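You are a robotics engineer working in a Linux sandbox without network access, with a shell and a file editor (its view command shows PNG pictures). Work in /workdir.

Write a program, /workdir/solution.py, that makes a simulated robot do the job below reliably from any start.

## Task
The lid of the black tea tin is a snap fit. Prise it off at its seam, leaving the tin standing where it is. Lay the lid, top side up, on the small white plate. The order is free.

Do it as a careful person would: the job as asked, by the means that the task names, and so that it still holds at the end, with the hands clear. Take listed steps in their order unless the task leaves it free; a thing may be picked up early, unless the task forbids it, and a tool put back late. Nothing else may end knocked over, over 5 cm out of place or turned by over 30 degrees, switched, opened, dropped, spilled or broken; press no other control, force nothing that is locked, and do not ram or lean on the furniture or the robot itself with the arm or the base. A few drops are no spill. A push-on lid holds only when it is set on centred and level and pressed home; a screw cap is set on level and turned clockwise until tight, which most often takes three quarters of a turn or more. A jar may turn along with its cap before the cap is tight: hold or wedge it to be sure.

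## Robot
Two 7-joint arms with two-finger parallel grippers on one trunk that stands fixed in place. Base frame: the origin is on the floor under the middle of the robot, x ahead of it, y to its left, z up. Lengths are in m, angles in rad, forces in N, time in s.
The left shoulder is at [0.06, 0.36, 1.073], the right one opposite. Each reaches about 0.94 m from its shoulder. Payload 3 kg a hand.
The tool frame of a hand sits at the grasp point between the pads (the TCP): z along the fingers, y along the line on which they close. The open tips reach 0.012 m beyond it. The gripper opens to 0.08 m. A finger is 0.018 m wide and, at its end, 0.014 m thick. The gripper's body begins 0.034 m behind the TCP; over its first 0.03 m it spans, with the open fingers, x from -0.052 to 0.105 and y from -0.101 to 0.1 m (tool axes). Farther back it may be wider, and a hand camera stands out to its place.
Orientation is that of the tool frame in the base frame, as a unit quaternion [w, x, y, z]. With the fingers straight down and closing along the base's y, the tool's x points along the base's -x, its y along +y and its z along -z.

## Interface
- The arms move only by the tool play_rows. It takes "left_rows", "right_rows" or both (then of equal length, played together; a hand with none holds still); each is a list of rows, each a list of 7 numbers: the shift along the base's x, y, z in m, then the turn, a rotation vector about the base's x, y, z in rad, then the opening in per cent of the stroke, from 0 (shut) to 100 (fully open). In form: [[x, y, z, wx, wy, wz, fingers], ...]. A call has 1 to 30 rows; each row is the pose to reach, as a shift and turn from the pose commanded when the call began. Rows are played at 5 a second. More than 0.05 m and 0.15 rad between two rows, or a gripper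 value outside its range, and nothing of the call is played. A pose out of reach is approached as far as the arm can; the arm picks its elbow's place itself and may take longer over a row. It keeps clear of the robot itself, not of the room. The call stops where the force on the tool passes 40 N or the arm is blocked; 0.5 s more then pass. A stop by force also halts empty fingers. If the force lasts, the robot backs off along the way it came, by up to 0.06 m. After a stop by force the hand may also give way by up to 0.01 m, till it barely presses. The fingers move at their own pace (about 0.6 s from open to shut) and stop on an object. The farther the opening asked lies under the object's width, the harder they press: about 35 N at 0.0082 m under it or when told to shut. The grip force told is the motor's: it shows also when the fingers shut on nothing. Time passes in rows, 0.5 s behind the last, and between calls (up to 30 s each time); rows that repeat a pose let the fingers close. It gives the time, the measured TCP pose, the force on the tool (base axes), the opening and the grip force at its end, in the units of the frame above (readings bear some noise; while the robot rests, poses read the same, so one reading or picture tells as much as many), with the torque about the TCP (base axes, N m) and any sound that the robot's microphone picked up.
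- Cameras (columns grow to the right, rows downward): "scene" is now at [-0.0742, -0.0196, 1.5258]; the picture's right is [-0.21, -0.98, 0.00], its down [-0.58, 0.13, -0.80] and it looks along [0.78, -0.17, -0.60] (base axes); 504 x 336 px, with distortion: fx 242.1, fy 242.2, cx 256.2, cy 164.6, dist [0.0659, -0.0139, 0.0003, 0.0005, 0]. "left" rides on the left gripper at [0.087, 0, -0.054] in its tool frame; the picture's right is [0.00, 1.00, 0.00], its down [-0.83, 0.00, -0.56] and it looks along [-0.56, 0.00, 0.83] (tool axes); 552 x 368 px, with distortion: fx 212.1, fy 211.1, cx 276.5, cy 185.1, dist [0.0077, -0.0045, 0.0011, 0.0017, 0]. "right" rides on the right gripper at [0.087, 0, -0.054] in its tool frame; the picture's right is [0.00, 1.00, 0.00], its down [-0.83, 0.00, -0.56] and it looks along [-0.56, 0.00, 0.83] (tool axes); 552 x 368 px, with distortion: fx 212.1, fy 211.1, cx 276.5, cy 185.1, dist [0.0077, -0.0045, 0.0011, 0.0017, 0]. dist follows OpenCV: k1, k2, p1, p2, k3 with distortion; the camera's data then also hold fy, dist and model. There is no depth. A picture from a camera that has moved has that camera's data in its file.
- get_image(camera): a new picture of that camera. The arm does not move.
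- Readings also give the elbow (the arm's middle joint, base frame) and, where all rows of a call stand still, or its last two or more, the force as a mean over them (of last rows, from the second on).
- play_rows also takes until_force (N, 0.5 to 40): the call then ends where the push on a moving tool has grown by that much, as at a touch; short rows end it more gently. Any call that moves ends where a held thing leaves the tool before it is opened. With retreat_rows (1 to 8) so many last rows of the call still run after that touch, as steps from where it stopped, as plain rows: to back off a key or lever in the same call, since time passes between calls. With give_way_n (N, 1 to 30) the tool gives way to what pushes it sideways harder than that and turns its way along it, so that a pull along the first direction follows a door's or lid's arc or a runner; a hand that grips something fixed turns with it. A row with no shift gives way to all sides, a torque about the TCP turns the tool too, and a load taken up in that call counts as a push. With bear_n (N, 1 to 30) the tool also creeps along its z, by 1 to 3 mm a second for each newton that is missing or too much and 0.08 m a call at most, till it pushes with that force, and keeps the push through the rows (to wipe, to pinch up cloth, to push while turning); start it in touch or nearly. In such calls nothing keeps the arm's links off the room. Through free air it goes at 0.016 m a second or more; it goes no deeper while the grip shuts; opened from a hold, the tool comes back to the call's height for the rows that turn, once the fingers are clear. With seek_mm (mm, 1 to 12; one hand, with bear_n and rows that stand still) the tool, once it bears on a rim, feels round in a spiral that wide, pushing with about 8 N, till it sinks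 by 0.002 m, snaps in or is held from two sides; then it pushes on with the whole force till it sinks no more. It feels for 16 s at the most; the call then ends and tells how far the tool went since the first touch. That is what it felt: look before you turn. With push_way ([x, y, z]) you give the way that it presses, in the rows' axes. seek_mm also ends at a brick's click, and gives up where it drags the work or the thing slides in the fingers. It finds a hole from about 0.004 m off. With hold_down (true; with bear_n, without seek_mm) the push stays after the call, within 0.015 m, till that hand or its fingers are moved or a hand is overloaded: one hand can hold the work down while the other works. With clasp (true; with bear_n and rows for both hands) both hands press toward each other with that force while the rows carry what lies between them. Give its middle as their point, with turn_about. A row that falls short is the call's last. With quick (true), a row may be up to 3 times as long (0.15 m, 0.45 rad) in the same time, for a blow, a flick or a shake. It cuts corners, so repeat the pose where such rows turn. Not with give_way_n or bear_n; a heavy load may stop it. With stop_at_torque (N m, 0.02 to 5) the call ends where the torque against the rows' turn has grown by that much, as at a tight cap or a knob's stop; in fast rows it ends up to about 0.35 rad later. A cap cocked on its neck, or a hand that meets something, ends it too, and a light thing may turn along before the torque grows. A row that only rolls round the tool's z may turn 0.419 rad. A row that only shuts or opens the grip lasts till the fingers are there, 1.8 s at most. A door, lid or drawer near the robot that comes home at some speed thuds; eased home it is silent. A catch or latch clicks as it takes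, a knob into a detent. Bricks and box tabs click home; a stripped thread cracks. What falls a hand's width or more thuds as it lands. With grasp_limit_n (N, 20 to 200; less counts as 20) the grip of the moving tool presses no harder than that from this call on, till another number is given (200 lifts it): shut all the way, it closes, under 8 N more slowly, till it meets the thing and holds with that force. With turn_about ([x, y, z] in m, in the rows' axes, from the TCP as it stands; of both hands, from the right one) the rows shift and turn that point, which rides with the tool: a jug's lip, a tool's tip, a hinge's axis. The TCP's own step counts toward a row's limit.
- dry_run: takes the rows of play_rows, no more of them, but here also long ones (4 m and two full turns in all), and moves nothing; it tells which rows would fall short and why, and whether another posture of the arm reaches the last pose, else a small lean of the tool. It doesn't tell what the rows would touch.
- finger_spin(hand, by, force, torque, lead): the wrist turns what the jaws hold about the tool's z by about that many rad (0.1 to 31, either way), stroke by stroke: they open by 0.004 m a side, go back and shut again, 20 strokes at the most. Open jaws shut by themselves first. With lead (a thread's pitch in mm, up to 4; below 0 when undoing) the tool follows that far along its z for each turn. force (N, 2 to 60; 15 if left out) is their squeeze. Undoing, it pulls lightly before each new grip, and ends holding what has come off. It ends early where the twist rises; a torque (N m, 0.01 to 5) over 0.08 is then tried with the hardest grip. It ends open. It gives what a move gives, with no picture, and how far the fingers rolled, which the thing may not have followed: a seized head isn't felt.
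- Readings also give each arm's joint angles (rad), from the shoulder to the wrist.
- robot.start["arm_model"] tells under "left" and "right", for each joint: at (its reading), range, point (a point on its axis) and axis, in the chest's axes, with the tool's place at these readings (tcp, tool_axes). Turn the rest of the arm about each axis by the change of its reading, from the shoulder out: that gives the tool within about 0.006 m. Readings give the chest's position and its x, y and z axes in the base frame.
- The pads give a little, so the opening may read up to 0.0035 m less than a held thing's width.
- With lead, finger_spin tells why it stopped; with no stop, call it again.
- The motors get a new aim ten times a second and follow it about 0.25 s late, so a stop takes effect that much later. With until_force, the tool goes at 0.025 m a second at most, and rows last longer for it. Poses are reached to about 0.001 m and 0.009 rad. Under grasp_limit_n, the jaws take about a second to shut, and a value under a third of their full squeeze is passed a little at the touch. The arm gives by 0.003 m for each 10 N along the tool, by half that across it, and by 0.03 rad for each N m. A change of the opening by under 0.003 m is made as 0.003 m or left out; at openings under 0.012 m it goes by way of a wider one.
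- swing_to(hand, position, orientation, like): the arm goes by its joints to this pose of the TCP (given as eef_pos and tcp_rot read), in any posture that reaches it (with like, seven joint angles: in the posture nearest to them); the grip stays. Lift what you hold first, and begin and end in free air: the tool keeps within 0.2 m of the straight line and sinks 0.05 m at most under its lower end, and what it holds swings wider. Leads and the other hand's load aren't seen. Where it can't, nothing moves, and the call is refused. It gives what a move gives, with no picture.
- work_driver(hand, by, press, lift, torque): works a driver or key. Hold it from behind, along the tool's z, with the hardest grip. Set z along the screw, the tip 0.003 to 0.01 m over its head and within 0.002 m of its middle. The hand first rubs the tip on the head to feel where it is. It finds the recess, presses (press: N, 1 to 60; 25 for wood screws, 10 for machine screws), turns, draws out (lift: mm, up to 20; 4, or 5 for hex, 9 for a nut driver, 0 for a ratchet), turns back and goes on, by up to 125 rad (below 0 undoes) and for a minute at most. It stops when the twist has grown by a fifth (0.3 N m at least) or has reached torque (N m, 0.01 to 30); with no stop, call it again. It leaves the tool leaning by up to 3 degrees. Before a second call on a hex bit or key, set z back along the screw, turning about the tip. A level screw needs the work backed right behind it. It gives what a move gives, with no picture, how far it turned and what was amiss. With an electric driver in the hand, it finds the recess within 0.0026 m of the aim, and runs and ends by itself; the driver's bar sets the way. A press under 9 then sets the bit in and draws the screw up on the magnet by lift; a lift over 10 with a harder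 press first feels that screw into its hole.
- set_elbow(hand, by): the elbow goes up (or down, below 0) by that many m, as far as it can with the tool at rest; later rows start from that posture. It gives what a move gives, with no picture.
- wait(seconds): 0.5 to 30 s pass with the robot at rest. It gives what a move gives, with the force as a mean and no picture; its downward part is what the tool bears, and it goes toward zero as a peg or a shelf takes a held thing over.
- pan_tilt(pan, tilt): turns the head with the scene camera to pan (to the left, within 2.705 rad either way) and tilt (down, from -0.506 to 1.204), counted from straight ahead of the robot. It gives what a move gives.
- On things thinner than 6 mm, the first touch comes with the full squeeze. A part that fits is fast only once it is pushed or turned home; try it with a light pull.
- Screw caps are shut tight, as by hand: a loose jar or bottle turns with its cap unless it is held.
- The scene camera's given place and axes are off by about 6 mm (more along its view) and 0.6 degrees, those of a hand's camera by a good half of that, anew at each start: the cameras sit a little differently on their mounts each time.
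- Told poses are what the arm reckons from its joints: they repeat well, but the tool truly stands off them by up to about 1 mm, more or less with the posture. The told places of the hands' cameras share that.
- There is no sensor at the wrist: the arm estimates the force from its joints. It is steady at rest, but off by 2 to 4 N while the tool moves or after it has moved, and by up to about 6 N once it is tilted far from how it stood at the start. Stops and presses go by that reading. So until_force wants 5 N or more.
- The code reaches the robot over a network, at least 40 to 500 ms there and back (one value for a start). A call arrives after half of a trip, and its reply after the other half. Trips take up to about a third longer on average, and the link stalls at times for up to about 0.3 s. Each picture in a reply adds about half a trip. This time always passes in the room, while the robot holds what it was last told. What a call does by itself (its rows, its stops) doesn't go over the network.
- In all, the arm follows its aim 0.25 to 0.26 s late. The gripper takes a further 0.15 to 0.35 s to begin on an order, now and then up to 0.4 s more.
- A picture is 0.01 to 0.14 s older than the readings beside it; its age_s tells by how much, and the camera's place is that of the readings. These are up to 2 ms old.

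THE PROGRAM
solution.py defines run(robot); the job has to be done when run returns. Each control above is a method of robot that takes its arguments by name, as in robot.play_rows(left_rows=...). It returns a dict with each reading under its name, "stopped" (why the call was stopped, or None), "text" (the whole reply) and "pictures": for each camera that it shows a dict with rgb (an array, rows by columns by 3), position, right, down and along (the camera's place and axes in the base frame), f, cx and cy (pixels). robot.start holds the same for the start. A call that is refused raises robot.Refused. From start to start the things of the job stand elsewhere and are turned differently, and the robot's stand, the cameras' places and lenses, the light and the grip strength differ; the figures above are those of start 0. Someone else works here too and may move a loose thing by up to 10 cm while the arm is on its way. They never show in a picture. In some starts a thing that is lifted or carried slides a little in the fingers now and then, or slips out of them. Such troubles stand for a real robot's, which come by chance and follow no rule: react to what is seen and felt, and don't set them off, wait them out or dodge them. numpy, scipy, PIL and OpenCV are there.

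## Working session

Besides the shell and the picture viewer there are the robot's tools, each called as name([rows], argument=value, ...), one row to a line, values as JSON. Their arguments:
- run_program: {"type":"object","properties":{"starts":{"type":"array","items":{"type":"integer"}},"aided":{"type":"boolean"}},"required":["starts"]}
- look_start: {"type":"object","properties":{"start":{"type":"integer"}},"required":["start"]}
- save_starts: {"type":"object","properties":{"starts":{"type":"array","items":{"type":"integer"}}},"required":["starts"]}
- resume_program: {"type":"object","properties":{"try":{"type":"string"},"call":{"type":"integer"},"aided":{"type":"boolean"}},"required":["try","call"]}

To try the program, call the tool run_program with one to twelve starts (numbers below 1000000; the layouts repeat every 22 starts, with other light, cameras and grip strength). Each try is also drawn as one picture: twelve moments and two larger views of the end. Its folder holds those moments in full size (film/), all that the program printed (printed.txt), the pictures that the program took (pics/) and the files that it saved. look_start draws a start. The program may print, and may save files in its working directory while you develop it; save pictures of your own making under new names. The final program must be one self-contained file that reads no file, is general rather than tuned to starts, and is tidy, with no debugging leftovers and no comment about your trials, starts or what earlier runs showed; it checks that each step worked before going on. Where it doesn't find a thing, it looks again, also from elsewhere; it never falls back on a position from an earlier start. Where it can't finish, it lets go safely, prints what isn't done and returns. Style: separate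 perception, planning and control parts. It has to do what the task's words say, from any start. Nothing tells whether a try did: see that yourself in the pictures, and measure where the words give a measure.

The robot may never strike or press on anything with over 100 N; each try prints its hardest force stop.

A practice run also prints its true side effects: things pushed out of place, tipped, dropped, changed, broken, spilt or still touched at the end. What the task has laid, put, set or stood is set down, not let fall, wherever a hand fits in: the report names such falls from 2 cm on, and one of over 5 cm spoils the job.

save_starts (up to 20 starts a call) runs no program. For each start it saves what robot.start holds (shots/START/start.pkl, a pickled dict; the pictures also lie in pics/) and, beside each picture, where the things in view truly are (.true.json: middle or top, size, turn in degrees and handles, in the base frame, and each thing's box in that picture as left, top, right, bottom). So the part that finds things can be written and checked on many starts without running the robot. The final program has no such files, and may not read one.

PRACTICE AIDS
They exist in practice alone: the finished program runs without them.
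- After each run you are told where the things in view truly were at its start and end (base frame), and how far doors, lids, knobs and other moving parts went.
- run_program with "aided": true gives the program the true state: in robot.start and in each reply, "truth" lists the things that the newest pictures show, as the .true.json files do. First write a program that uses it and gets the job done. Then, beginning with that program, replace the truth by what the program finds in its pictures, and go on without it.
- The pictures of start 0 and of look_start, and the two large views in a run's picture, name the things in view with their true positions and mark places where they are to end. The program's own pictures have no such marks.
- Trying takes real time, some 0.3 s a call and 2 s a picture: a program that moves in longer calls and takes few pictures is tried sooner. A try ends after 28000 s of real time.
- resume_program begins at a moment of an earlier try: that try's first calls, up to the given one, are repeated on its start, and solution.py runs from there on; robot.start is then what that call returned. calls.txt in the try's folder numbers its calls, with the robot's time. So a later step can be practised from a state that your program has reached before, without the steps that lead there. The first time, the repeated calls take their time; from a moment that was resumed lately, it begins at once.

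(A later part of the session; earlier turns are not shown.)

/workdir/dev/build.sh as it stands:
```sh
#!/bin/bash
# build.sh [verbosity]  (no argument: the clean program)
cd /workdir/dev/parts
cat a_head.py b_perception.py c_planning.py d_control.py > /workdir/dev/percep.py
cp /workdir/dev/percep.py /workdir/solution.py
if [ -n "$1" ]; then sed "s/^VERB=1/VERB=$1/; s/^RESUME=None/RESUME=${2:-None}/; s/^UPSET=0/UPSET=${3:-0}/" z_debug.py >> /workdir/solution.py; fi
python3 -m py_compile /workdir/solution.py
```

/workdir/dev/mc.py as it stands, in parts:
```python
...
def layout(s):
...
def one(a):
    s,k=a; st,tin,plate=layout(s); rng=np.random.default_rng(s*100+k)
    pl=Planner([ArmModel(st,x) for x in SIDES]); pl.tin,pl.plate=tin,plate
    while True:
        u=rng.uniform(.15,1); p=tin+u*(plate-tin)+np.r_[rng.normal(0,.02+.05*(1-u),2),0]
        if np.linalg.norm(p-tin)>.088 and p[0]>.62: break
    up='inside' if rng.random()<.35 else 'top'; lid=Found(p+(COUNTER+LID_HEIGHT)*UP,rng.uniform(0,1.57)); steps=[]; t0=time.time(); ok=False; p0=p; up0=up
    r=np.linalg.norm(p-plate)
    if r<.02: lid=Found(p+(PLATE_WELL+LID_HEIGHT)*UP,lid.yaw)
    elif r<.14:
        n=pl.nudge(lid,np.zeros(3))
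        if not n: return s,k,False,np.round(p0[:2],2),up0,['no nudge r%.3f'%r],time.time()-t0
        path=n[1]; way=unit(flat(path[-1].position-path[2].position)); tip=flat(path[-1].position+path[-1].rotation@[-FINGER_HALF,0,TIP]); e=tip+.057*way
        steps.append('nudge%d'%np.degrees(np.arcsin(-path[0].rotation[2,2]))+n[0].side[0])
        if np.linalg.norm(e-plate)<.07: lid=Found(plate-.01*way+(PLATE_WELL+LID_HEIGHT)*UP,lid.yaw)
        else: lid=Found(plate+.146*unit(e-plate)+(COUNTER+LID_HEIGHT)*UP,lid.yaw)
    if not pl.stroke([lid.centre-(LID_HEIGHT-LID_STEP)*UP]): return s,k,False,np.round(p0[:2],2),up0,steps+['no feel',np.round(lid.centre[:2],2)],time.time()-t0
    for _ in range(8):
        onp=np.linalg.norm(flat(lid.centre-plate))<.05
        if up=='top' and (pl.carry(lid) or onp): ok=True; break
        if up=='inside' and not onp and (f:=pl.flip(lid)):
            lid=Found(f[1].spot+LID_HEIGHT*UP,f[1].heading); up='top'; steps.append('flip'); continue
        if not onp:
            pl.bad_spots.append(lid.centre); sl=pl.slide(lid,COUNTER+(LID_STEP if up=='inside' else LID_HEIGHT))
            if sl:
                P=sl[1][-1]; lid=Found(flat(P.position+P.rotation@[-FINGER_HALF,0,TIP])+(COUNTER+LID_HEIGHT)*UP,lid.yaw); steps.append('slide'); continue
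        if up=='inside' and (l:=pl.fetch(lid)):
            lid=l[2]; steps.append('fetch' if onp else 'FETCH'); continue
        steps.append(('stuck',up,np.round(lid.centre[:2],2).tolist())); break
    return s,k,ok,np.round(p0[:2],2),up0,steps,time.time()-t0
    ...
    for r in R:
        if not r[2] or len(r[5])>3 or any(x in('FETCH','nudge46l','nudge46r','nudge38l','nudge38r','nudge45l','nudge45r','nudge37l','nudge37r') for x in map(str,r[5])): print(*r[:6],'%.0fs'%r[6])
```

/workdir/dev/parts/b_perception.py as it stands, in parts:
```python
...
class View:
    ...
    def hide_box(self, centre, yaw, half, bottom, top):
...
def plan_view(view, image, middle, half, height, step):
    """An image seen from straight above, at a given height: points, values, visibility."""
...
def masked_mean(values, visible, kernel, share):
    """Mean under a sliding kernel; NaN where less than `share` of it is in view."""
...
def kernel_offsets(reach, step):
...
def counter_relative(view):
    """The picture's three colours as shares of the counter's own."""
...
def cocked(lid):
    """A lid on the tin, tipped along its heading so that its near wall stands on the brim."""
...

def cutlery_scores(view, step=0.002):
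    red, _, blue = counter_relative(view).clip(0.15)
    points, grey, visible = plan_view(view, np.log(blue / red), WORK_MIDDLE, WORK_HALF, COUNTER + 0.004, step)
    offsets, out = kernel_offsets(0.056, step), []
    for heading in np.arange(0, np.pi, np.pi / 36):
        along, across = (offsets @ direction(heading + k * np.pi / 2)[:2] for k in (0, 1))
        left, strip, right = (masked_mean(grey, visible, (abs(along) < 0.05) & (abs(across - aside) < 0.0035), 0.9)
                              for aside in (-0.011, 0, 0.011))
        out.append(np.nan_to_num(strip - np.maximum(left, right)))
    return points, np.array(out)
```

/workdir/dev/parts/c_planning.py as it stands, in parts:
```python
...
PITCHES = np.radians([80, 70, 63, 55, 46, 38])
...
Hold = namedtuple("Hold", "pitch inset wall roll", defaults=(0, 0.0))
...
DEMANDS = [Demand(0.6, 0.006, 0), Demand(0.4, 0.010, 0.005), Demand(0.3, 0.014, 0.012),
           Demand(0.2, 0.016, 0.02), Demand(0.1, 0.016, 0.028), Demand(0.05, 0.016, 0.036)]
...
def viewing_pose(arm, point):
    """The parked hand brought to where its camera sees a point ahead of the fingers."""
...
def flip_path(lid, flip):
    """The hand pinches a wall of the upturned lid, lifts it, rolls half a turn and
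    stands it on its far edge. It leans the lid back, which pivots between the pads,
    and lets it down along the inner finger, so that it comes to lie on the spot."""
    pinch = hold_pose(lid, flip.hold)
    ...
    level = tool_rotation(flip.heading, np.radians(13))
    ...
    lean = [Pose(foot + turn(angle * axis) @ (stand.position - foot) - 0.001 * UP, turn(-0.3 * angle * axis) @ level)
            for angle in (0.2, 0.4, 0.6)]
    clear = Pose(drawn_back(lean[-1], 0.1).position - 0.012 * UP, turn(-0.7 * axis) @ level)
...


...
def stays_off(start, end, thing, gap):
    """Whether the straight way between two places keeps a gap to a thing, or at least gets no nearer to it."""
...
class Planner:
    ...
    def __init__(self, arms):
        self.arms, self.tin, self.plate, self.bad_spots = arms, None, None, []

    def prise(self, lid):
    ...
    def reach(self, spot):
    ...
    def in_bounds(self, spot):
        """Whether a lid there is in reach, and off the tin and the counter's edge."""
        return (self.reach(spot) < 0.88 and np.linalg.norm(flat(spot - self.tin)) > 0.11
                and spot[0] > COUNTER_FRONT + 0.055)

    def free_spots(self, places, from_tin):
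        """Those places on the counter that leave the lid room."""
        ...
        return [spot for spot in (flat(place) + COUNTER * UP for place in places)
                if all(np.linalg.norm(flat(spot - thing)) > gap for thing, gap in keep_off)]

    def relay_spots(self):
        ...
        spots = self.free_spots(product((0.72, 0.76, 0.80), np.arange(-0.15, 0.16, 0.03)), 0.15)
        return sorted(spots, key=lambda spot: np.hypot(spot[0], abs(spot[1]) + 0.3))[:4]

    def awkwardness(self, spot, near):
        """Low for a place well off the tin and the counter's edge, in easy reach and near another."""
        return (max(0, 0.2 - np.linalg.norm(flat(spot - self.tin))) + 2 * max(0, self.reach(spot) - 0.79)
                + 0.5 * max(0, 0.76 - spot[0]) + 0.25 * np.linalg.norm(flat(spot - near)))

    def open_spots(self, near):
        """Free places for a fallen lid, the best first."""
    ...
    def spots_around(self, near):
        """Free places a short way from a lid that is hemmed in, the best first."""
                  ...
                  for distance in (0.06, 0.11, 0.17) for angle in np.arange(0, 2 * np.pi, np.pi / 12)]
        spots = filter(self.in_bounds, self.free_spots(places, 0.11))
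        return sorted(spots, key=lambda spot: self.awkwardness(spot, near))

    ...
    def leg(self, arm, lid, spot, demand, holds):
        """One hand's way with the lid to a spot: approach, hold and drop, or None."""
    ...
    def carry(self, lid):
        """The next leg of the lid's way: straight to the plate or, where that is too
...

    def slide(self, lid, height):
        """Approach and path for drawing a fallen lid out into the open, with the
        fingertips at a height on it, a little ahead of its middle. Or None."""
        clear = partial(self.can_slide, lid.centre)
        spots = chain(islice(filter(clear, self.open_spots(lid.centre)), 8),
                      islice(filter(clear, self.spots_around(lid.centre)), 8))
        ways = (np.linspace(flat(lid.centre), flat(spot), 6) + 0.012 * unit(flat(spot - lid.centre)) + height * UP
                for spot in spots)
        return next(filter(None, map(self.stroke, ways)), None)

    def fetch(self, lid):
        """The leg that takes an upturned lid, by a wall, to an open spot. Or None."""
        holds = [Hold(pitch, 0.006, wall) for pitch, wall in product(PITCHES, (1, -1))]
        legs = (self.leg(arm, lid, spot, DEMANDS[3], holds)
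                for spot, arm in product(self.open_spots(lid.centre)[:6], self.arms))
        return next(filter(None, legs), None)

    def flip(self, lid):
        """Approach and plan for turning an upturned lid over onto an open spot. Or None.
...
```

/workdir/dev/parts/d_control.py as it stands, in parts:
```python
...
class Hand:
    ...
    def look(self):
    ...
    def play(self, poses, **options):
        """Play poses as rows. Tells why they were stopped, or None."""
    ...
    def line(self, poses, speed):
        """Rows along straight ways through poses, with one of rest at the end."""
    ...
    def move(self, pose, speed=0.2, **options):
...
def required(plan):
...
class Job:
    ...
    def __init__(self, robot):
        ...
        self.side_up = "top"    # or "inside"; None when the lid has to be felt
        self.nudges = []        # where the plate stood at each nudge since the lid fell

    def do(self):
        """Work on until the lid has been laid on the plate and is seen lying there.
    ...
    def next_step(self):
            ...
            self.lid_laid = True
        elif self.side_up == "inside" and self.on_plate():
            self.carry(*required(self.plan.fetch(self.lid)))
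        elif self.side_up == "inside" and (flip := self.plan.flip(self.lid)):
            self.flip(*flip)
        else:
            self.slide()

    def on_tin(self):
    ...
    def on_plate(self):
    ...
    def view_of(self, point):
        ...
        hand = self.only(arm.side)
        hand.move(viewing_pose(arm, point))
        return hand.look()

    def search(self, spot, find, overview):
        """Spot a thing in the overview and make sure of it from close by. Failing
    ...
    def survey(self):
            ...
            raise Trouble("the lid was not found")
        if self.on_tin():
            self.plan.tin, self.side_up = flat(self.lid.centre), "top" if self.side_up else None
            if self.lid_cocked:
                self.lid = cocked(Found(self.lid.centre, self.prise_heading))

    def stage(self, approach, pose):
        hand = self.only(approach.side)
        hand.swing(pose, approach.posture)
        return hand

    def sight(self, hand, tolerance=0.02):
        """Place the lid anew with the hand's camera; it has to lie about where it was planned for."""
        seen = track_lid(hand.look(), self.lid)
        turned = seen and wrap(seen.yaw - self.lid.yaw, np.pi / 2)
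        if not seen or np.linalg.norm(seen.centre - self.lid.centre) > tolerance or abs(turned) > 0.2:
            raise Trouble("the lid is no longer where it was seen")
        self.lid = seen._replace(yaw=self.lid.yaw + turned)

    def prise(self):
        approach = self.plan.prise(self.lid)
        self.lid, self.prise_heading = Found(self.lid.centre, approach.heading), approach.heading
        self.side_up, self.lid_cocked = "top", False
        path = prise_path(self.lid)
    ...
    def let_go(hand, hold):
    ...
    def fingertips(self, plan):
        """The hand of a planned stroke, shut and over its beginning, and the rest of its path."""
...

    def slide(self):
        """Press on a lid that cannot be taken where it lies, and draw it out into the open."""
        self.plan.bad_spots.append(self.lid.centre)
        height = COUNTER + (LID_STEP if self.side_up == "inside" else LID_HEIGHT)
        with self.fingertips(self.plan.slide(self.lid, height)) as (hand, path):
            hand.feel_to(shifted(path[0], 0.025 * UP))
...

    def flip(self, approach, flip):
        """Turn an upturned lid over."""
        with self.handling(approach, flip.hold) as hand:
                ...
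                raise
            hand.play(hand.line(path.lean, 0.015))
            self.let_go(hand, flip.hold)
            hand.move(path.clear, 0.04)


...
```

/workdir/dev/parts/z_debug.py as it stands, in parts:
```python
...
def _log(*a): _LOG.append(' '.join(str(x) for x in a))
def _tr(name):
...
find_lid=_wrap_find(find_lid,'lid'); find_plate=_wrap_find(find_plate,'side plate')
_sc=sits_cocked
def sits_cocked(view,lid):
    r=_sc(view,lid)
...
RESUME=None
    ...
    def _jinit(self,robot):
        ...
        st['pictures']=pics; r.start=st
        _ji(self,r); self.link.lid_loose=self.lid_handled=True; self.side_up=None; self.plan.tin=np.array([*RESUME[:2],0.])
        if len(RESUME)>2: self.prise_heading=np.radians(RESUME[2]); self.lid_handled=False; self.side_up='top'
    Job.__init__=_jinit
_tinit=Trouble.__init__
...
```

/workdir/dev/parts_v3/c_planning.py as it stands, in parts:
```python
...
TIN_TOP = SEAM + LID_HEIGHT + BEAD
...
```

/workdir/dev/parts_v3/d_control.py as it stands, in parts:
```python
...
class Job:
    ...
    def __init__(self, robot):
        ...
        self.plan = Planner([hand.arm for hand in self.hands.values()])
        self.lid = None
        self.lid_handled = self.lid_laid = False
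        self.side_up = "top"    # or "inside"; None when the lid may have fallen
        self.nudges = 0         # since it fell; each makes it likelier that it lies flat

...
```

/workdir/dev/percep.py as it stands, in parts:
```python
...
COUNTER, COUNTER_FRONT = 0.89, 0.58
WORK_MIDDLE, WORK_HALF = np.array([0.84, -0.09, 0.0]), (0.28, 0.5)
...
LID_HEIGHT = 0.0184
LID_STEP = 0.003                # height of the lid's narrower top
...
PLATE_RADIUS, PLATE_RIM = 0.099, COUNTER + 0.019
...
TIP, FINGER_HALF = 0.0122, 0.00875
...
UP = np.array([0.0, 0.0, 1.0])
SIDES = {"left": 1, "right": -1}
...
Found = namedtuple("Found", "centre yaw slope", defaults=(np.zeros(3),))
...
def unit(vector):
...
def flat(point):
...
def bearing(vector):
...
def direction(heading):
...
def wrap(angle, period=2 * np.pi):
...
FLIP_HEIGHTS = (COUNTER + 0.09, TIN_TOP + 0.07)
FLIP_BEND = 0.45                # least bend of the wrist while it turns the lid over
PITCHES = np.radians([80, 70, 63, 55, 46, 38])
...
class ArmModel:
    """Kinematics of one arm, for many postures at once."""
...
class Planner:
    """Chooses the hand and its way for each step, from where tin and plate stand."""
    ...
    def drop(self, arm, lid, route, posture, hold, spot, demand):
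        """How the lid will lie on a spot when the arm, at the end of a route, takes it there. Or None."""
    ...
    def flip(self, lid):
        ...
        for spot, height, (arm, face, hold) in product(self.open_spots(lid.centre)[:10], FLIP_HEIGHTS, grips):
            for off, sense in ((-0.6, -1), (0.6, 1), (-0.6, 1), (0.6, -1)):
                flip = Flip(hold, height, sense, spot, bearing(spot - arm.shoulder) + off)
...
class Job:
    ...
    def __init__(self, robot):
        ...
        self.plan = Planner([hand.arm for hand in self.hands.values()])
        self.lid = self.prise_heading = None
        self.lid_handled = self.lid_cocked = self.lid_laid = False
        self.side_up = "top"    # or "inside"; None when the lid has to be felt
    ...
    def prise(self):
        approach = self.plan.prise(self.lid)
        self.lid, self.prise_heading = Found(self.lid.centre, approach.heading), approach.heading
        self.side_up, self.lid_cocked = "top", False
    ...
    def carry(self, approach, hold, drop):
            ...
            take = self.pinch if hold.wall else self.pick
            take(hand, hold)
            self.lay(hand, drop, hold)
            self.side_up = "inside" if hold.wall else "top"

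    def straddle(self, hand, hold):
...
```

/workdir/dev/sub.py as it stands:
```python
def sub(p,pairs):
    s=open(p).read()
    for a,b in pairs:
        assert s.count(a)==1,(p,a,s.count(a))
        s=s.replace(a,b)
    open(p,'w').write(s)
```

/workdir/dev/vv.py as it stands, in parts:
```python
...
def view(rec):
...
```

```bash
cd /workdir && cp -r dev/parts dev/parts_v4 && python3 - <<'E'
import sys; sys.path.insert(0,'dev')
from sub import sub
p='dev/parts/b_perception.py'; s=open(p).read(); s=s[:s.index('def cutlery_scores')]
s+='''def find_cutlery(view, middle, half):
    """Points along the thin grey strip that stands out most on the yellowish counter, if any does."""
    step = 0.002
    red, _, blue = counter_relative(view).clip(0.15)
    points, grey, visible = plan_view(view, np.log(blue / red), middle, half, COUNTER + 0.004, step)
    offsets, strips = kernel_offsets(0.054, step), []
    for heading in np.arange(0, np.pi, np.pi / 24):
        along, across = (offsets @ direction(angle)[:2] for angle in (heading, heading + np.pi / 2))
        left, strip, right = (masked_mean(grey, visible, (abs(along) < 0.05) & (abs(across - aside) < 0.0035), 0.9)
                              for aside in (-0.011, 0, 0.011))
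        scores = np.nan_to_num(strip - np.maximum(left, right))
        strips.append((scores.max(), points[np.unravel_index(scores.argmax(), scores.shape)], heading))
    score, place, heading = max(strips, key=lambda strip: strip[0])
    return [place + along * direction(heading) for along in np.linspace(-0.1, 0.1, 9) if score > 0.14]
'''
open(p,'w').write(s)
sub('dev/parts/c_planning.py',[
('''        self.arms, self.tin, self.plate, self.bad_spots = arms, None, None, []
''','''        self.arms, self.tin, self.plate = arms, None, None
        self.bad_spots, self.cutlery = [], []
'''),
('''        """Whether a lid there is in reach, and off the tin and the counter's edge."""
        return (self.reach(spot) < 0.88 and np.linalg.norm(flat(spot - self.tin)) > 0.11
                and spot[0] > COUNTER_FRONT + 0.055)
''','''        """Whether a lid there is in reach, and off the tin and the counter's edges.
        To the left, only as far as tin and plate stand is there surely counter."""
        return (self.reach(spot) < 0.88 and np.linalg.norm(flat(spot - self.tin)) > 0.11
                and spot[0] > COUNTER_FRONT + 0.055
                and WORK_MIDDLE[1] - WORK_HALF[1] + 0.05 < spot[1] < max(self.tin[1], self.plate[1]) + 0.05)

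    def cluttered(self, spot):
        return any(np.linalg.norm(flat(spot - point)) < 0.07 for point in self.cutlery)
'''),
('''                if all(np.linalg.norm(flat(spot - thing)) > gap for thing, gap in keep_off)]''','''                if self.in_bounds(spot) and all(np.linalg.norm(flat(spot - thing)) > gap for thing, gap in keep_off)]'''),
('''key=lambda spot: np.hypot(spot[0], abs(spot[1]) + 0.3))[:4]''','''key=lambda spot: np.hypot(spot[0], abs(spot[1]) + 0.3) + self.cluttered(spot))[:4]'''),
('''        """Low for a place well off the tin and the counter's edge, in easy reach and near another."""''','''        """Low for a bare place well off the tin and the counter's edge, in easy reach and near another."""'''),
('''+ 0.25 * np.linalg.norm(flat(spot - near)))''','''+ 0.25 * np.linalg.norm(flat(spot - near)) + self.cluttered(spot))'''),
('''        spots = filter(self.in_bounds, self.free_spots(places, 0.11))
        return sorted(spots, key=''','''        return sorted(self.free_spots(places, 0.11), key='''),
('''    def slide(self, lid, height):
        """Approach and path for drawing a fallen lid out into the open, with the
        fingertips at a height on it, a little ahead of its middle. Or None."""
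        clear = partial(self.can_slide, lid.centre)
        spots = chain(islice(filter(clear, self.open_spots(lid.centre)), 8),
                      islice(filter(clear, self.spots_around(lid.centre)), 8))
        ways = (np.linspace(flat(lid.centre), flat(spot), 6) + 0.012 * unit(flat(spot - lid.centre)) + height * UP
                for spot in spots)
        return next(filter(None, map(self.stroke, ways)), None)
''','''    def slide(self, lid, side_up, choosy):
        """Approach and path for drawing a fallen lid out into the open, with the fingertips on it a
        little ahead of its middle. Or None. If choosy, only over bare counter to where it can be taken."""
        clear = partial(self.can_slide, lid.centre)
        spots = chain(islice(filter(clear, self.open_spots(lid.centre)), 8),
                      islice(filter(clear, self.spots_around(lid.centre)), 8))
        take, height = (self.flip, LID_STEP) if side_up == "inside" else (self.carry, LID_HEIGHT)
        if choosy:
            spots = (spot for spot in spots if all(stays_off(lid.centre, spot, point, 0.055) for point in self.cutlery)
                     and take(Found(spot + LID_HEIGHT * UP, lid.yaw)))
        ways = (np.linspace(flat(lid.centre) + COUNTER * UP, spot, 6) + 0.012 * unit(flat(spot - lid.centre))
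                + height * UP for spot in spots)
        return next(filter(None, map(self.stroke, ways)), None)
'''),
('''        """The leg that takes an upturned lid, by a wall, to an open spot. Or None."""
        holds = [Hold(pitch, 0.006, wall) for pitch, wall in product(PITCHES, (1, -1))]
        legs = (self.leg(arm, lid, spot, DEMANDS[3], holds)
                for spot, arm in product(self.open_spots(lid.centre)[:6], self.arms))
        return next(filter(None, legs), None)
''','''        """The leg that takes an upturned lid, by a wall, to an open spot where it can be turned over. Or None."""
        holds = [Hold(pitch, 0.006, wall) for pitch, wall in product(PITCHES, (1, -1))]
        legs = (self.leg(arm, lid, spot, DEMANDS[3], holds)
                for spot, arm in product(self.open_spots(lid.centre)[:12], self.arms))
        return next((leg for leg in legs if leg and self.flip(leg[2])), None)
'''),
('''for angle in (0.2, 0.4, 0.6)]''','''for angle in (0.2, 0.4, 0.65)]'''),
])
sub('dev/parts/d_control.py',[
('''        elif self.side_up == "inside" and self.on_plate():
            self.carry(*required(self.plan.fetch(self.lid)))
        elif self.side_up == "inside" and (flip := self.plan.flip(self.lid)):
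            self.flip(*flip)
        else:
            self.slide()
''','''        elif self.side_up == "inside" and not self.on_plate() and (flip := self.plan.flip(self.lid)):
            self.flip(*flip)
        elif stroke := self.plan.slide(self.lid, self.side_up, choosy=True):
            self.slide(stroke)
        elif self.side_up == "inside" and (leg := self.plan.fetch(self.lid)):
            self.carry(*leg)
        else:
            self.slide(self.plan.slide(self.lid, self.side_up, choosy=False))
'''),
('''    def slide(self):''','''    def slide(self, stroke):'''),
('''        height = COUNTER + (LID_STEP if self.side_up == "inside" else LID_HEIGHT)
        with self.fingertips(self.plan.slide(self.lid, height)) as (hand, path):''','''        with self.fingertips(stroke) as (hand, path):'''),
('''        """Turn an upturned lid over."""''','''        """Turn an upturned lid over. The grip is eased while the lid pivots between the pads."""'''),
('''            hand.play(hand.line(path.lean, 0.015))
            self.let_go(hand, flip.hold)
            hand.move(path.clear, 0.04)
''','''            hand.play(hand.line(path.lean, 0.015), grasp_limit_n=20)
            self.let_go(hand, flip.hold)
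            hand.move(path.clear, 0.04, grasp_limit_n=200)
'''),
('''        self.nudges = []        # where the plate stood at each nudge since the lid fell
''','''        self.nudges = []        # where the plate stood at each nudge since the lid fell
        self.last_view = None   # the newest one from above
'''),
('''        hand.move(viewing_pose(arm, point))
        return hand.look()
''','''        hand.move(viewing_pose(arm, point))
        self.last_view = hand.look()
        return self.last_view
'''),
('''        if self.on_tin():
            self.plan.tin, self.side_up = flat(self.lid.centre), "top" if self.side_up else None
            if self.lid_cocked:
                self.lid = cocked(Found(self.lid.centre, self.prise_heading))
''','''        if self.on_tin():
            self.note_seat()
        self.note_cutlery(self.last_view)

    def note_seat(self):
        """Note where the tin stands, and which way a cocked lid tips: the way it
        lies off the tin's middle, if it has slipped, or else the way it was prised."""
        self.side_up, heading = "top" if self.side_up else None, self.prise_heading
        if self.lid_handled and 0.009 < np.linalg.norm(offset := flat(self.lid.centre - self.plan.tin)) < 0.04:
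            heading = bearing(offset) + wrap(self.lid.yaw - bearing(offset), np.pi / 2)
        else:
            self.plan.tin = flat(self.lid.centre)
        if self.lid_cocked:
            self.lid = cocked(Found(self.lid.centre, heading))

    def note_cutlery(self, view):
        view.hide_box(self.plan.tin, 0, 0.055, COUNTER, TIN_TOP)
        view.hide_box(self.plan.plate, 0, PLATE_RADIUS + 0.005, COUNTER, PLATE_RIM)
        view.hide_box(self.lid.centre, self.lid.yaw, 0.05, COUNTER, PLATE_RIM + LID_HEIGHT)
        right, left = WORK_MIDDLE[1] - WORK_HALF[1], self.plan.plate[1]
        self.plan.cutlery += find_cutlery(view, (COUNTER_FRONT + 0.22, (left + right) / 2), (0.21, (left - right) / 2))
'''),
])
sub('dev/parts/z_debug.py',[("_sc=sits_cocked\n","_fc=find_cutlery\ndef find_cutlery(*a):\n    r=_fc(*a)\n    if r: _log('  cutlery',np.round(r[4][:2],2),'%.0f'%np.degrees(bearing(r[8]-r[0])),_tr('table spoon'))\n    return r\n_sc=sits_cocked\n")])
s=open('dev/mc.py').read()
a=s.index("        if not onp:\n"); b=s.index("        steps.append(('stuck'")
s=s[:a]+'''        sl=pl.slide(lid,up,True); nm='slide'
        if not sl and up=='inside' and (l:=pl.fetch(lid)):
            lid=l[2]; steps.append('fetch' if onp else 'FETCH'); continue
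        if not sl: sl=pl.slide(lid,up,False); nm='ANYSLIDE'
        if sl:
            pl.bad_spots.append(lid.centre); P=sl[1][-1]; lid=Found(flat(P.position+P.rotation@[-FINGER_HALF,0,TIP])+(COUNTER+LID_HEIGHT)*UP+np.r_[rng.normal(0,.008,2),0],lid.yaw+rng.normal(0,.12)); steps.append(nm); continue
'''+s[b:]
s=s.replace("up='inside' if rng.random()<.35","up='inside' if rng.random()<.6").replace("any(x in('FETCH','nudge46l','nudge46r','nudge38l','nudge38r','nudge45l','nudge45r','nudge37l','nudge37r') for","any(x in('FETCH','ANYSLIDE') for")
open('dev/mc.py','w').write(s)
E
dev/build.sh; awk 'length>120{print FILENAME": "FNR}' dev/parts/[a-d]_*.py; OMP_NUM_THREADS=1 timeout 575 python3 dev/mc.py 6
```

```text
ok 120 of 132 time mean 6.2 max 65.5
0 3 True [ 0.68 -0.11] inside ['nudge79l', 'FETCH', 'flip'] 36s
1 2 True [0.88 0.1 ] inside ['FETCH', 'flip'] 13s
2 0 True [ 0.7  -0.02] inside ['nudge46l', 'ANYSLIDE', 'slide', 'flip'] 26s
9 0 False [0.75 0.07] top ['no feel', array([0.75, 0.07])] 2s
9 3 False [0.77 0.07] top ['no feel', array([0.77, 0.07])] 2s
14 4 True [0.68 0.1 ] inside ['nudge79l', 'slide', 'slide', 'flip'] 35s
15 0 False [ 0.95 -0.07] top ['no feel', array([ 0.95, -0.07])] 0s
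15 1 False [ 0.92 -0.16] inside ['no feel', array([ 0.92, -0.16])] 0s
15 3 False [0.93 0.06] top ['no nudge r0.055'] 0s
20 4 False [0.92 0.08] top ['no nudge r0.135'] 0s
20 5 False [0.92 0.11] top ['no nudge r0.101'] 0s
21 1 False [ 0.86 -0.04] inside ['no nudge r0.135'] 0s
21 2 False [ 0.78 -0.04] top [('stuck', 'top', [0.78, -0.04])] 6s
21 3 False [ 0.95 -0.12] inside ['no feel', array([ 0.95, -0.12])] 0s
21 4 False [ 0.86 -0.11] top ['no nudge r0.095'] 1s
21 5 False [ 0.94 -0.12] top ['no feel', array([ 0.94, -0.12])] 0s
```

```bash
cd /workdir && for s in 28 33 36; do grep "CASE" runs/074_start$s/log.txt | cut -c1-110; grep -m1 -A4 "CASE" runs/074_start$s/log.txt | tail -2 | cut -c1-60; sed -n '57,66p' runs/074_start$s/calls.txt | tr '\n' ';'; echo; done; dev/build.sh 2 "(0.786,-0.075)"
```

```text
CASE j 0 s0.010 dtin 20 lid(803 -44 978-1029 y20 t22) tea(810 -63 890-1003 y22 t0)
  #63 jaws 100 left o80.0 g0 z1.1997 ez-0.3 ey-0.1>-0.1 Fz0.
  #67 v11 find side plate camz 1.27: err -1.6 -1.6
57 91.0 s play_rows;58 92.6 s play_rows;59 93.6 s play_rows;60 95.2 s play_rows;61 96.7 s wait;62 98.1 s play_rows;63 99.9 s play_rows;64 102.7 s swing_to;65 102.7 s get_image;66 105.2 s play_rows;
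CASE j 0 s0.012 dtin 187 lid(801 41 890-908 y112 t180) tea(723 -128 890-1003 y148 t0)
  #63 jaws 100 left o80.2 g0 z1.2006 ez0.6 ey-0.4>-0.4 Fz3.6
  #67 v11 find side plate camz 1.27: err 0.2 -3.0
57 93.7 s play_rows;58 95.6 s play_rows;59 96.6 s play_rows;60 98.2 s play_rows;61 99.8 s wait;62 101.2 s play_rows;63 103.1 s play_rows;64 107.8 s swing_to;65 108.0 s get_image;66 111.0 s play_rows;
CASE j 1 s0.000 dtin 177 lid(703 86 888-936 y-140 t164) tea(786 -74 890-1003 y-131 t0)
  #60 jaws 100 left o80.1 g0 z1.2000 ez0.0 ey-0.3>-0.3 Fz2.6
  #64 v11 find side plate camz 1.27: err -1.5 -2.1
57 106.0 s play_rows;58 107.8 s wait;59 109.4 s play_rows;60 111.3 s play_rows;61 116.6 s swing_to;62 116.8 s get_image;63 119.9 s play_rows;64 120.2 s get_image;65 122.9 s play_rows;66 123.2 s get_image;
```

resume_program(try="074_start36", call=78, aided=true)

```text
start 36: the program ran to its end; ended at 476 s after 124 calls; force stops 0; side effects: none; picture: runs/077_start36/film.png
truly, at the start (base frame, m): tea tin middle [0.785, -0.074, 0.946], turned -132.0 degrees; lid middle [0.785, -0.074, 0.997], turned -132.0 degrees; side plate middle [0.697, 0.211, 0.9], turned 125.0 degrees; table spoon middle [0.802, -0.321, 0.895], turned -90.0 degrees; gas range oven dial middle [0.555, 0.397, 0.803], turned to 0.0 degrees (shut 0.0, open 260.0); pot cabinet drawer middle [0.762, -0.168, 0.762], slid to 0.0 (shut 0.0, open 0.39)
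truly, at the end (base frame, m): tea tin middle [0.786, -0.074, 0.946], turned -131.0 degrees; lid middle [0.696, 0.208, 0.905], turned 132.0 degrees; side plate middle [0.697, 0.211, 0.9], turned 125.0 degrees
truly, parts that move: gas range oven dial turns from 0 (shut) to 260 (open) degrees: 0 at the start, 0 to 0 on the way, 0 at the end; pot cabinet drawer slides from 0 (shut) to 390 (open) mm: 0 at the start, 0 to 0 on the way, 0 at the end; gas range front right knob turns from 0 (shut) to 160 (open) degrees: 0 at the start, 0 to 0 on the way, 0 at the end
troubles 0
```

```bash
cd /workdir && dev/ls.sh 077; grep "cutlery\|jaws 50\|followed" runs/077_*/log.txt | cut -c1-140; dev/build.sh 2 "(0.723,-0.128)"
```

```text
077_start36 nudge:l feel:l slide:r flip:r feel:r carry:r end lid(696 208 896-914 y132 t0) tea(786 -74 890-1003 y-131 t0)
  cutlery [ 0.76 -0.32] 0 
  cutlery [ 0.76 -0.32] 0 tab(802 -321 890-900 y-90 t0)
  cutlery [ 0.76 -0.32] 0 tab(802 -321 890-900 y-90 t0)
  #41 followed z0.9079 o0.0 F [-0.6  2.2  6.7] lid(702 36 890-908 y-141 t180) sid(697 211 890-910 y125 t0) sw0.11 q6 0.24
  cutlery [ 0.76 -0.32] 0 tab(802 -321 890-900 y-90 t0)
  #61 followed z0.9510 o2.5 F [-1.4 -0.4  1.9] lid(827 -458 902-985 y50 t83) sid(697 211 890-910 y125 t0) sw0.19 q6 0.92
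  #64 jaws 50 right o39.8 g0 z0.9249 ez3.5 ey-1.2>-0.8 Fz2.4 lid(803 -441 890-961 y55 t46)
  #65 jaws 50 right o39.8 g0 z0.9094 ez0.0 ey-0.3>-0.3 Fz1.1 lid(786 -428 890-908 y54 t0)
  cutlery [ 0.75 -0.32] 0 tab(802 -321 890-900 y-90 t0)
  cutlery [ 0.75 -0.32] 0 tab(802 -321 890-900 y-90 t0)
  cutlery [ 0.76 -0.32] 0 tab(802 -321 890-900 y-90 t0)
```

resume_program(try="074_start33", call=64, aided=true)

```text
start 33: the program ran to its end; ended at 857 s after 325 calls; force stops 0; side effects: tea tin/cap on the floor; tea tin/cap was dropped, not set down; picture: runs/078_start33/film.png
truly, at the start (base frame, m): tea tin middle [0.723, -0.128, 0.946], turned 149.0 degrees; lid middle [0.723, -0.128, 0.997], turned 149.0 degrees; side plate middle [0.689, 0.185, 0.9], turned -47.0 degrees; gas range oven dial middle [0.555, 0.447, 0.803], turned to 0.0 degrees (shut 0.0, open 260.0); table spoon middle [0.846, -0.352, 0.895], turned -90.0 degrees
truly, at the end (base frame, m): 
truly, parts that move: gas range oven dial turns from 0 (shut) to 260 (open) degrees: 0 at the start, 0 to 0 on the way, 0 at the end; pot cabinet drawer slides from 0 (shut) to 390 (open) mm: 0 at the start, 0 to 0 on the way, 0 at the end
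Not done: the lid is not laid on the plate; the lid was not felt where it was seen.
troubles 8
```

```bash
cd /workdir && dev/ls.sh 078; grep "cutlery\|jaws 50\|followed" runs/078_*/log.txt | uniq | cut -c1-140; dev/build.sh 2 "(0.810,-0.063)"
```

```text
078_start33 feel:l flip:r feel:r carry:r SLIP feel:r flip:r SLIP feel:r !the lid was not felt where it was seen',)! feel:r !the lid was not felt where it was seen',)! feel:r !the lid was not felt where it was seen',)! feel:r !the lid was not felt where it was seen',)! feel:r !the lid was not felt where it was seen',)! feel:r !the lid was not felt where it was seen',)! end lid(496 -185 -1-71 y159 t136) tea(723 -128 890-1003 y148 t0)
  cutlery [ 0.81 -0.35] 0 
  cutlery [ 0.81 -0.35] 0 tab(846 -352 890-900 y-90 t0)
  #30 followed z0.9511 o2.3 F [2.  2.1 0.2] lid(824 -500 903-985 y-132 t88) sid(689 185 890-910 y-47 t0) sw0.19 q6 0.89
  #33 jaws 50 right o39.5 g0 z0.9281 ez6.7 ey0.3>0.2 Fz0.9 lid(810 -485 890-960 y-132 t45)
  #34 jaws 50 right o39.5 g0 z0.9095 ez0.1 ey-0.4>-0.4 Fz0.5 lid(798 -476 890-908 y-130 t0)
  cutlery [ 0.8  -0.35] 0 tab(846 -352 890-900 y-90 t0)
  cutlery [ 0.84 -0.35] 0 tab(846 -352 890-900 y-90 t0)
  #110 followed z1.0776 o0.0 F [-0.9  1.6 -0.2] lid(598 -173 893-1006 y151 t81) sid(689 185 890-910 y-47 t0) sw0.09 q6 1.24
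  #111 jaws 50 right o39.9 g0 z1.0774 ez-0.2 ey0.0>-0.0 Fz-0.5 lid(496 -185 -1-71 y159 t136)
  cutlery [ 0.83 -0.35] 0 tab(846 -352 890-900 y-90 t0)
```

resume_program(try="074_start28", call=64, aided=true)

```text
start 28: the program ran to its end; ended at 984 s after 428 calls; force stops 0; side effects: none; picture: runs/079_start28/film.png
truly, at the start (base frame, m): tea tin middle [0.81, -0.063, 0.946], turned 23.0 degrees; lid middle [0.81, -0.063, 0.997], turned 23.0 degrees; side plate middle [0.688, 0.249, 0.9], turned 93.0 degrees; table spoon middle [0.802, -0.196, 0.895], turned -90.0 degrees; pot cabinet drawer middle [0.762, -0.118, 0.762], slid to 0.0 (shut 0.0, open 0.39)
truly, at the end (base frame, m): tea tin middle [0.81, -0.063, 0.946], turned 22.0 degrees; lid middle [0.803, -0.043, 1.003], turned 19.0 degrees; side plate middle [0.688, 0.249, 0.9], turned 93.0 degrees
truly, parts that move: pot cabinet drawer slides from 0 (shut) to 390 (open) mm: 0 at the start, 0 to 0 on the way, 0 at the end; gas range oven dial turns from 0 (shut) to 260 (open) degrees: 0 at the start, 0 to 0 on the way, 0 at the end
Not done: the lid is not laid on the plate; the lid is no longer where it was seen.
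troubles 6
```

```bash
cd /workdir && dev/ls.sh 079; grep -v "side plate\|cutlery" runs/079_*/log.txt | head -34 | cut -c1-140
```

```text
079_start28 feel:r carry:r !the lid is no longer where it was seen',)! feel:r carry:r !the lid is no longer where it was seen',)! feel:r carry:r !the lid is no longer where it was seen',)! feel:r carry:r !the lid is no longer where it was seen',)! feel:r carry:r !the lid is no longer where it was seen',)! feel:r carry:r !the lid is no longer where it was seen',)! end lid(803 -43 978-1029 y19 t23) tea(810 -63 890-1003 y22 t0)
  #1 PLATE get_image sid(688 249 890-910 y93 t0) lid(803 -44 978-1029 y20 t22)
  #5 v1 find lid camz 1.27: none
  #11 v2 find lid camz 1.28: none
  #28 v3 find lid camz 1.27: err 10.2 -9.2 yaw 18.2
#28 stage feel right heading 22 pitch 70 side_up None t155 lid(803 -44 978-1029 y20 t22)
  #30 jaws 0 right o0.0 g30 z1.1999 ez-0.1 ey0.1>0.3 Fz0.8 lid(803 -44 978-1029 y20 t22)
  #31 settle ez -0.1 Fz 0
  #33 t172 play_rows ['stopped in row 17 (right hand): the force on the tool changed by as much as was asked; the commanded pose now '] lid(
  #33 touch True tipz 1.0235 F [0.8 0.4 1.5] lid(803 -44 979-1028 y19 t21)
  #36 jaws 100 right o80.0 g0 z1.1994 ez-0.6 ey-0.3>-0.5 Fz0.1 lid(803 -44 978-1029 y19 t22)
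  #46 v5 find lid camz 1.27: none
  #48 v6 find lid camz 1.27: none
  #65 v7 find lid camz 1.27: err 9.4 -8.8 yaw 19.2
#65 stage carry right heading 38 pitch 63 side_up top t232 lid(803 -44 978-1029 y19 t22)
  #67 v8 find lid camz 1.28: err 2.0 -2.1 yaw 1.2
  #67 !! Trouble ('the lid is no longer where it was seen',)
  #67 jaws 100 right o80.0 g0 z1.2002 ez0.2 ey-0.4>-0.4 Fz-0.6 lid(803 -44 978-1029 y19 t22)
  #67 jaws 100 right o80.0 g0 z1.2002 ez0.2 ey-0.4>-0.4 Fz-0.6 lid(803 -44 978-1029 y19 t22)
  #77 v10 find lid camz 1.27: none
  #79 v11 find lid camz 1.27: none
  #96 v12 find lid camz 1.27: err 9.6 -9.4 yaw 19.2
#96 stage feel right heading 22 pitch 70 side_up None t297 lid(803 -44 978-1029 y19 t22)
  #98 jaws 0 right o0.0 g29 z1.2002 ez0.2 ey-0.1>0.0 Fz-0.1 lid(803 -44 978-1029 y19 t22)
  #99 settle ez -0.2 Fz 1
  #101 t315 play_rows ['stopped in row 17 (right hand): the force on the tool changed by as much as was asked; the commanded pose now '] lid
  #101 touch True tipz 1.0234 F [1.5 0.6 1.8] lid(803 -44 979-1028 y19 t21)
  #104 jaws 100 right o79.8 g0 z1.1997 ez-0.3 ey-0.3>-0.4 Fz-0.2 lid(803 -44 978-1029 y19 t23)
  #110 v14 find lid camz 1.27: none
  #116 v15 find lid camz 1.27: none
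  #133 v16 find lid camz 1.27: err 9.5 -8.8 yaw 18.0
#133 stage carry right heading 37 pitch 63 side_up top t378 lid(803 -44 978-1029 y19 t23)
  #135 v17 find lid camz 1.28: err 2.5 -2.6 yaw 1.7
  #135 !! Trouble ('the lid is no longer where it was seen',)
  #135 jaws 100 right o79.8 g0 z1.1997 ez-0.3 ey0.1>0.1 Fz-0.6 lid(803 -44 978-1029 y19 t23)
```

```bash
cd /workdir && python3 - <<'E'
import sys; sys.path.insert(0,'dev')
from sub import sub
s=open('dev/parts/d_control.py').read()
a=s.index('            self.note_seat()\n'); b=s.index('    def note_cutlery')
s=s[:a]+'''            self.plan.tin, self.side_up = flat(self.lid.centre), "top" if self.side_up else None
            if self.lid_cocked:
                self.lid = cocked(Found(self.lid.centre, self.tip_heading))
        self.note_cutlery(self.last_view)

'''+s[b:]
open('dev/parts/d_control.py','w').write(s)
sub('dev/parts/d_control.py',[
('''        self.lid = self.prise_heading = None
''','''        self.lid = None
        self.tip_heading = 0.0  # which way the lid tips, should it stay cocked on the tin
'''),
('self.lid, self.prise_heading = Found','self.lid, self.tip_heading = Found'),
('''            take(hand, hold)
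''','''            take(hand, hold)
            way = bearing(drop.centre - self.lid.centre)
            self.tip_heading = way + wrap(self.lid.yaw - way, np.pi / 2)
''')])
sub('dev/parts/z_debug.py',[("self.plan.tin=np.array([*RESUME[:2],0.])\n","self.plan.tin=np.array([*RESUME[:2],0.])\n        if len(RESUME)>3: self.tip_heading=np.radians(RESUME[2]); return\n"),("self.prise_heading=","self.tip_heading=")])
sub('dev/parts/c_planning.py',[("for off, sense in ((-0.6, -1), (0.6, 1), (-0.6, 1), (0.6, -1)):","for off, sense in product(FLIP_OFFS, (1, -1)):"),
("FLIP_BEND = 0.45 ","FLIP_OFFS = (0.6, -0.6)\nFLIP_BEND = 0.45 ")])
E
dev/build.sh; cat > dev/t33.py <<'E'
import sys; sys.path.insert(0,'/workdir/dev')
import percep as P
from mc import *
def f(k):
    rng=np.random.default_rng(k); s=k%22; st,tin,plate=layout(s)
    pl=Planner([ArmModel(st,x) for x in SIDES]); pl.tin,pl.plate=tin,plate
    for _ in range(300):
        c=tin+rng.uniform(.13,.24)*direction(bearing(plate-tin)+rng.normal(0,.3))
        if np.linalg.norm(flat(c-plate))>.148 and .64<c[0]<.86: break
    else: c=pl.open_spots(plate)[0]
    lid=Found(flat(c)+(COUNTER+LID_HEIGHT)*UP,rng.uniform(0,1.57)); out=[]
    for H,O in(((.98,1.0774),(.6,-.6)),((.98,),(.6,-.6,1.1,-1.1,1.6,-1.6))):
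        P.FLIP_HEIGHTS,P.FLIP_OFFS=H,O; t0=time.time(); r=pl.flip(lid)
        if not r: out.append('--'); continue
        ap,fl=r; arm=next(a for a in pl.arms if a.side==ap.side)
        out.append('%s d%.2f h%.2f o%.1f'%(ap.side[0],np.linalg.norm(flat(fl.spot-c)),fl.height,wrap(fl.heading-bearing(fl.spot-arm.shoulder))))
    return '%d %s %s / %s'%(s,np.round(c[:2],2),*out)
if __name__=='__main__':
  with Pool(2) as p: print('\n'.join(p.map(f,range(22),1)))
E
OMP_NUM_THREADS=1 timeout 570 python3 dev/t33.py; dev/build.sh 2 "(0.810,-0.063,112,1)"
```

```text
0 [ 0.68 -0.17] -- / r d0.14 h0.98 o-1.1
1 [0.83 0.08] -- / --
2 [ 0.84 -0.04] -- / --
3 [0.84 0.08] -- / --
4 [0.75 0.08] l d0.04 h0.98 o0.6 / l d0.04 h0.98 o0.6
5 [0.84 0.07] -- / --
6 [0.66 0.05] l d0.13 h0.98 o-0.6 / l d0.13 h0.98 o-0.6
7 [ 0.69 -0.11] r d0.13 h0.98 o-0.6 / r d0.09 h0.98 o-1.1
8 [0.84 0.  ] l d0.10 h0.98 o0.6 / l d0.10 h0.98 o0.6
9 [0.8  0.12] -- / --
10 [0.82 0.11] l d0.12 h0.98 o0.6 / l d0.12 h0.98 o0.6
11 [ 0.65 -0.  ] r d0.36 h1.08 o-0.6 / r d0.18 h0.98 o-1.1
12 [0.77 0.05] l d0.10 h0.98 o-0.6 / l d0.05 h0.98 o-1.1
13 [ 0.8  -0.05] r d0.11 h0.98 o-0.6 / r d0.11 h0.98 o-0.6
14 [0.81 0.07] -- / --
15 [ 0.82 -0.05] r d0.05 h1.08 o-0.6 / r d0.05 h0.98 o-1.1
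16 [ 0.83 -0.09] r d0.05 h0.98 o-0.6 / r d0.05 h0.98 o-0.6
17 [ 0.67 -0.07] -- / --
18 [0.79 0.12] l d0.02 h0.98 o0.6 / l d0.02 h0.98 o1.1
19 [ 0.67 -0.06] l d0.11 h0.98 o-0.6 / l d0.11 h0.98 o-0.6
20 [ 0.79 -0.13] r d0.03 h0.98 o-0.6 / r d0.03 h0.98 o-0.6
21 [0.84 0.  ] -- / --
```

resume_program(try="074_start28", call=64, aided=true)

```text
start 28: the program ran to its end; ended at 290 s after 99 calls; force stops 0; side effects: none; picture: runs/080_start28/film.png
truly, at the start (base frame, m): tea tin middle [0.81, -0.063, 0.946], turned 23.0 degrees; lid middle [0.81, -0.063, 0.997], turned 23.0 degrees; side plate middle [0.688, 0.249, 0.9], turned 93.0 degrees; table spoon middle [0.802, -0.196, 0.895], turned -90.0 degrees; pot cabinet drawer middle [0.762, -0.118, 0.762], slid to 0.0 (shut 0.0, open 0.39)
truly, at the end (base frame, m): tea tin middle [0.81, -0.063, 0.946], turned 22.0 degrees; lid middle [0.686, 0.248, 0.905], turned 47.0 degrees; side plate middle [0.688, 0.249, 0.9], turned 93.0 degrees
truly, parts that move: pot cabinet drawer slides from 0 (shut) to 390 (open) mm: 0 at the start, 0 to 0 on the way, 0 at the end; gas range oven dial turns from 0 (shut) to 260 (open) degrees: 0 at the start, 0 to 0 on the way, 0 at the end; gas range front right knob turns from 0 (shut) to 160 (open) degrees: 0 at the start, 0 to 0 on the way, 0 at the end
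troubles 0
```

```bash
cd /workdir && dev/ls.sh 080 | cut -c1-500; grep -v "side plate\|cutlery\|none" runs/080_*/log.txt | sed -n '9,30p' | cut -c1-130
```

```text
080_start28 feel:r carry:l end lid(686 248 896-914 y47 t0) tea(810 -63 890-1003 y22 t0)
  #65 v7 find lid camz 1.27: err 9.3 -9.6 yaw 19.4
#65 stage carry left heading -68 pitch 38 side_up top t232 lid(803 -43 978-1029 y19 t23)
  #68 v8 find lid camz 1.30: err 0.7 1.3 yaw -0.4
  #69 settle ez -0.4 Fz 1
  #70 v9 find lid camz 1.18: err 0.6 -2.3 yaw 0.3
  #72 v10 find lid camz 1.14: err 0.5 -1.3 yaw -0.6
  #73 settle ez 0.2 Fz 2
  #75 jaws 92 left o77.1 g19 z1.0238 ez-0.3 ey0.0>-0.1 Fz2.2 lid(803 -43 979-1029 y19 t23)
  #76 jaws 100 left o80.0 g0 z1.0239 ez-0.2 ey-0.1>-0.1 Fz2.2 lid(803 -43 978-1029 y19 t23)
  #78 jaws 92 left o77.1 g18 z1.0227 ez1.1 ey-0.3>-0.2 Fz5.8 lid(803 -43 979-1028 y20 t23)
  #79 jaws 0 left o76.8 g37 z1.0227 ez1.1 ey-0.2>-0.1 Fz5.7 lid(803 -43 979-1028 y20 t23)
  #84 t269 play_rows ['stopped in row 6 (left hand): the force on the tool changed by as much as was asked; the commanded pose now
  #84 touch True tipz 0.9237 F [-1.5 -1.1  1.4] lid(686 248 897-941 y47 t19)
  #85 t271 play_rows ['stopped in row 5 (left hand): the force on the tool changed by as much as was asked; the commanded pose now
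  #85 touch True tipz 0.9220 F [-0.7 -1.6  1.7] lid(686 249 896-937 y47 t16)
  #86 t272 play_rows ['stopped in row 5 (left hand): the force on the tool changed by as much as was asked; the commanded pose now
  #86 touch True tipz 0.9202 F [ 0.4 -0.3  1.7] lid(685 248 897-933 y47 t13)
  #87 jaws 100 left o80.0 g0 z0.9346 ez0.0 ey0.0>-0.6 Fz2.1 lid(686 248 896-914 y47 t0)
  #88 jaws 100 left o80.0 g0 z0.9505 ez-0.1 ey-0.6>-0.6 Fz-0.7 lid(686 248 896-914 y47 t0)
  #90 jaws 100 left o80.0 g0 z1.1998 ez-0.2 ey-0.7>-0.7 Fz0.9 lid(686 248 896-914 y47 t0)
  #96 v13 find lid camz 1.27: err -0.3 -1.2 yaw -0.5
  #96 v14 find lid camz 1.27: err -5.2 -0.9 yaw -0.2
```

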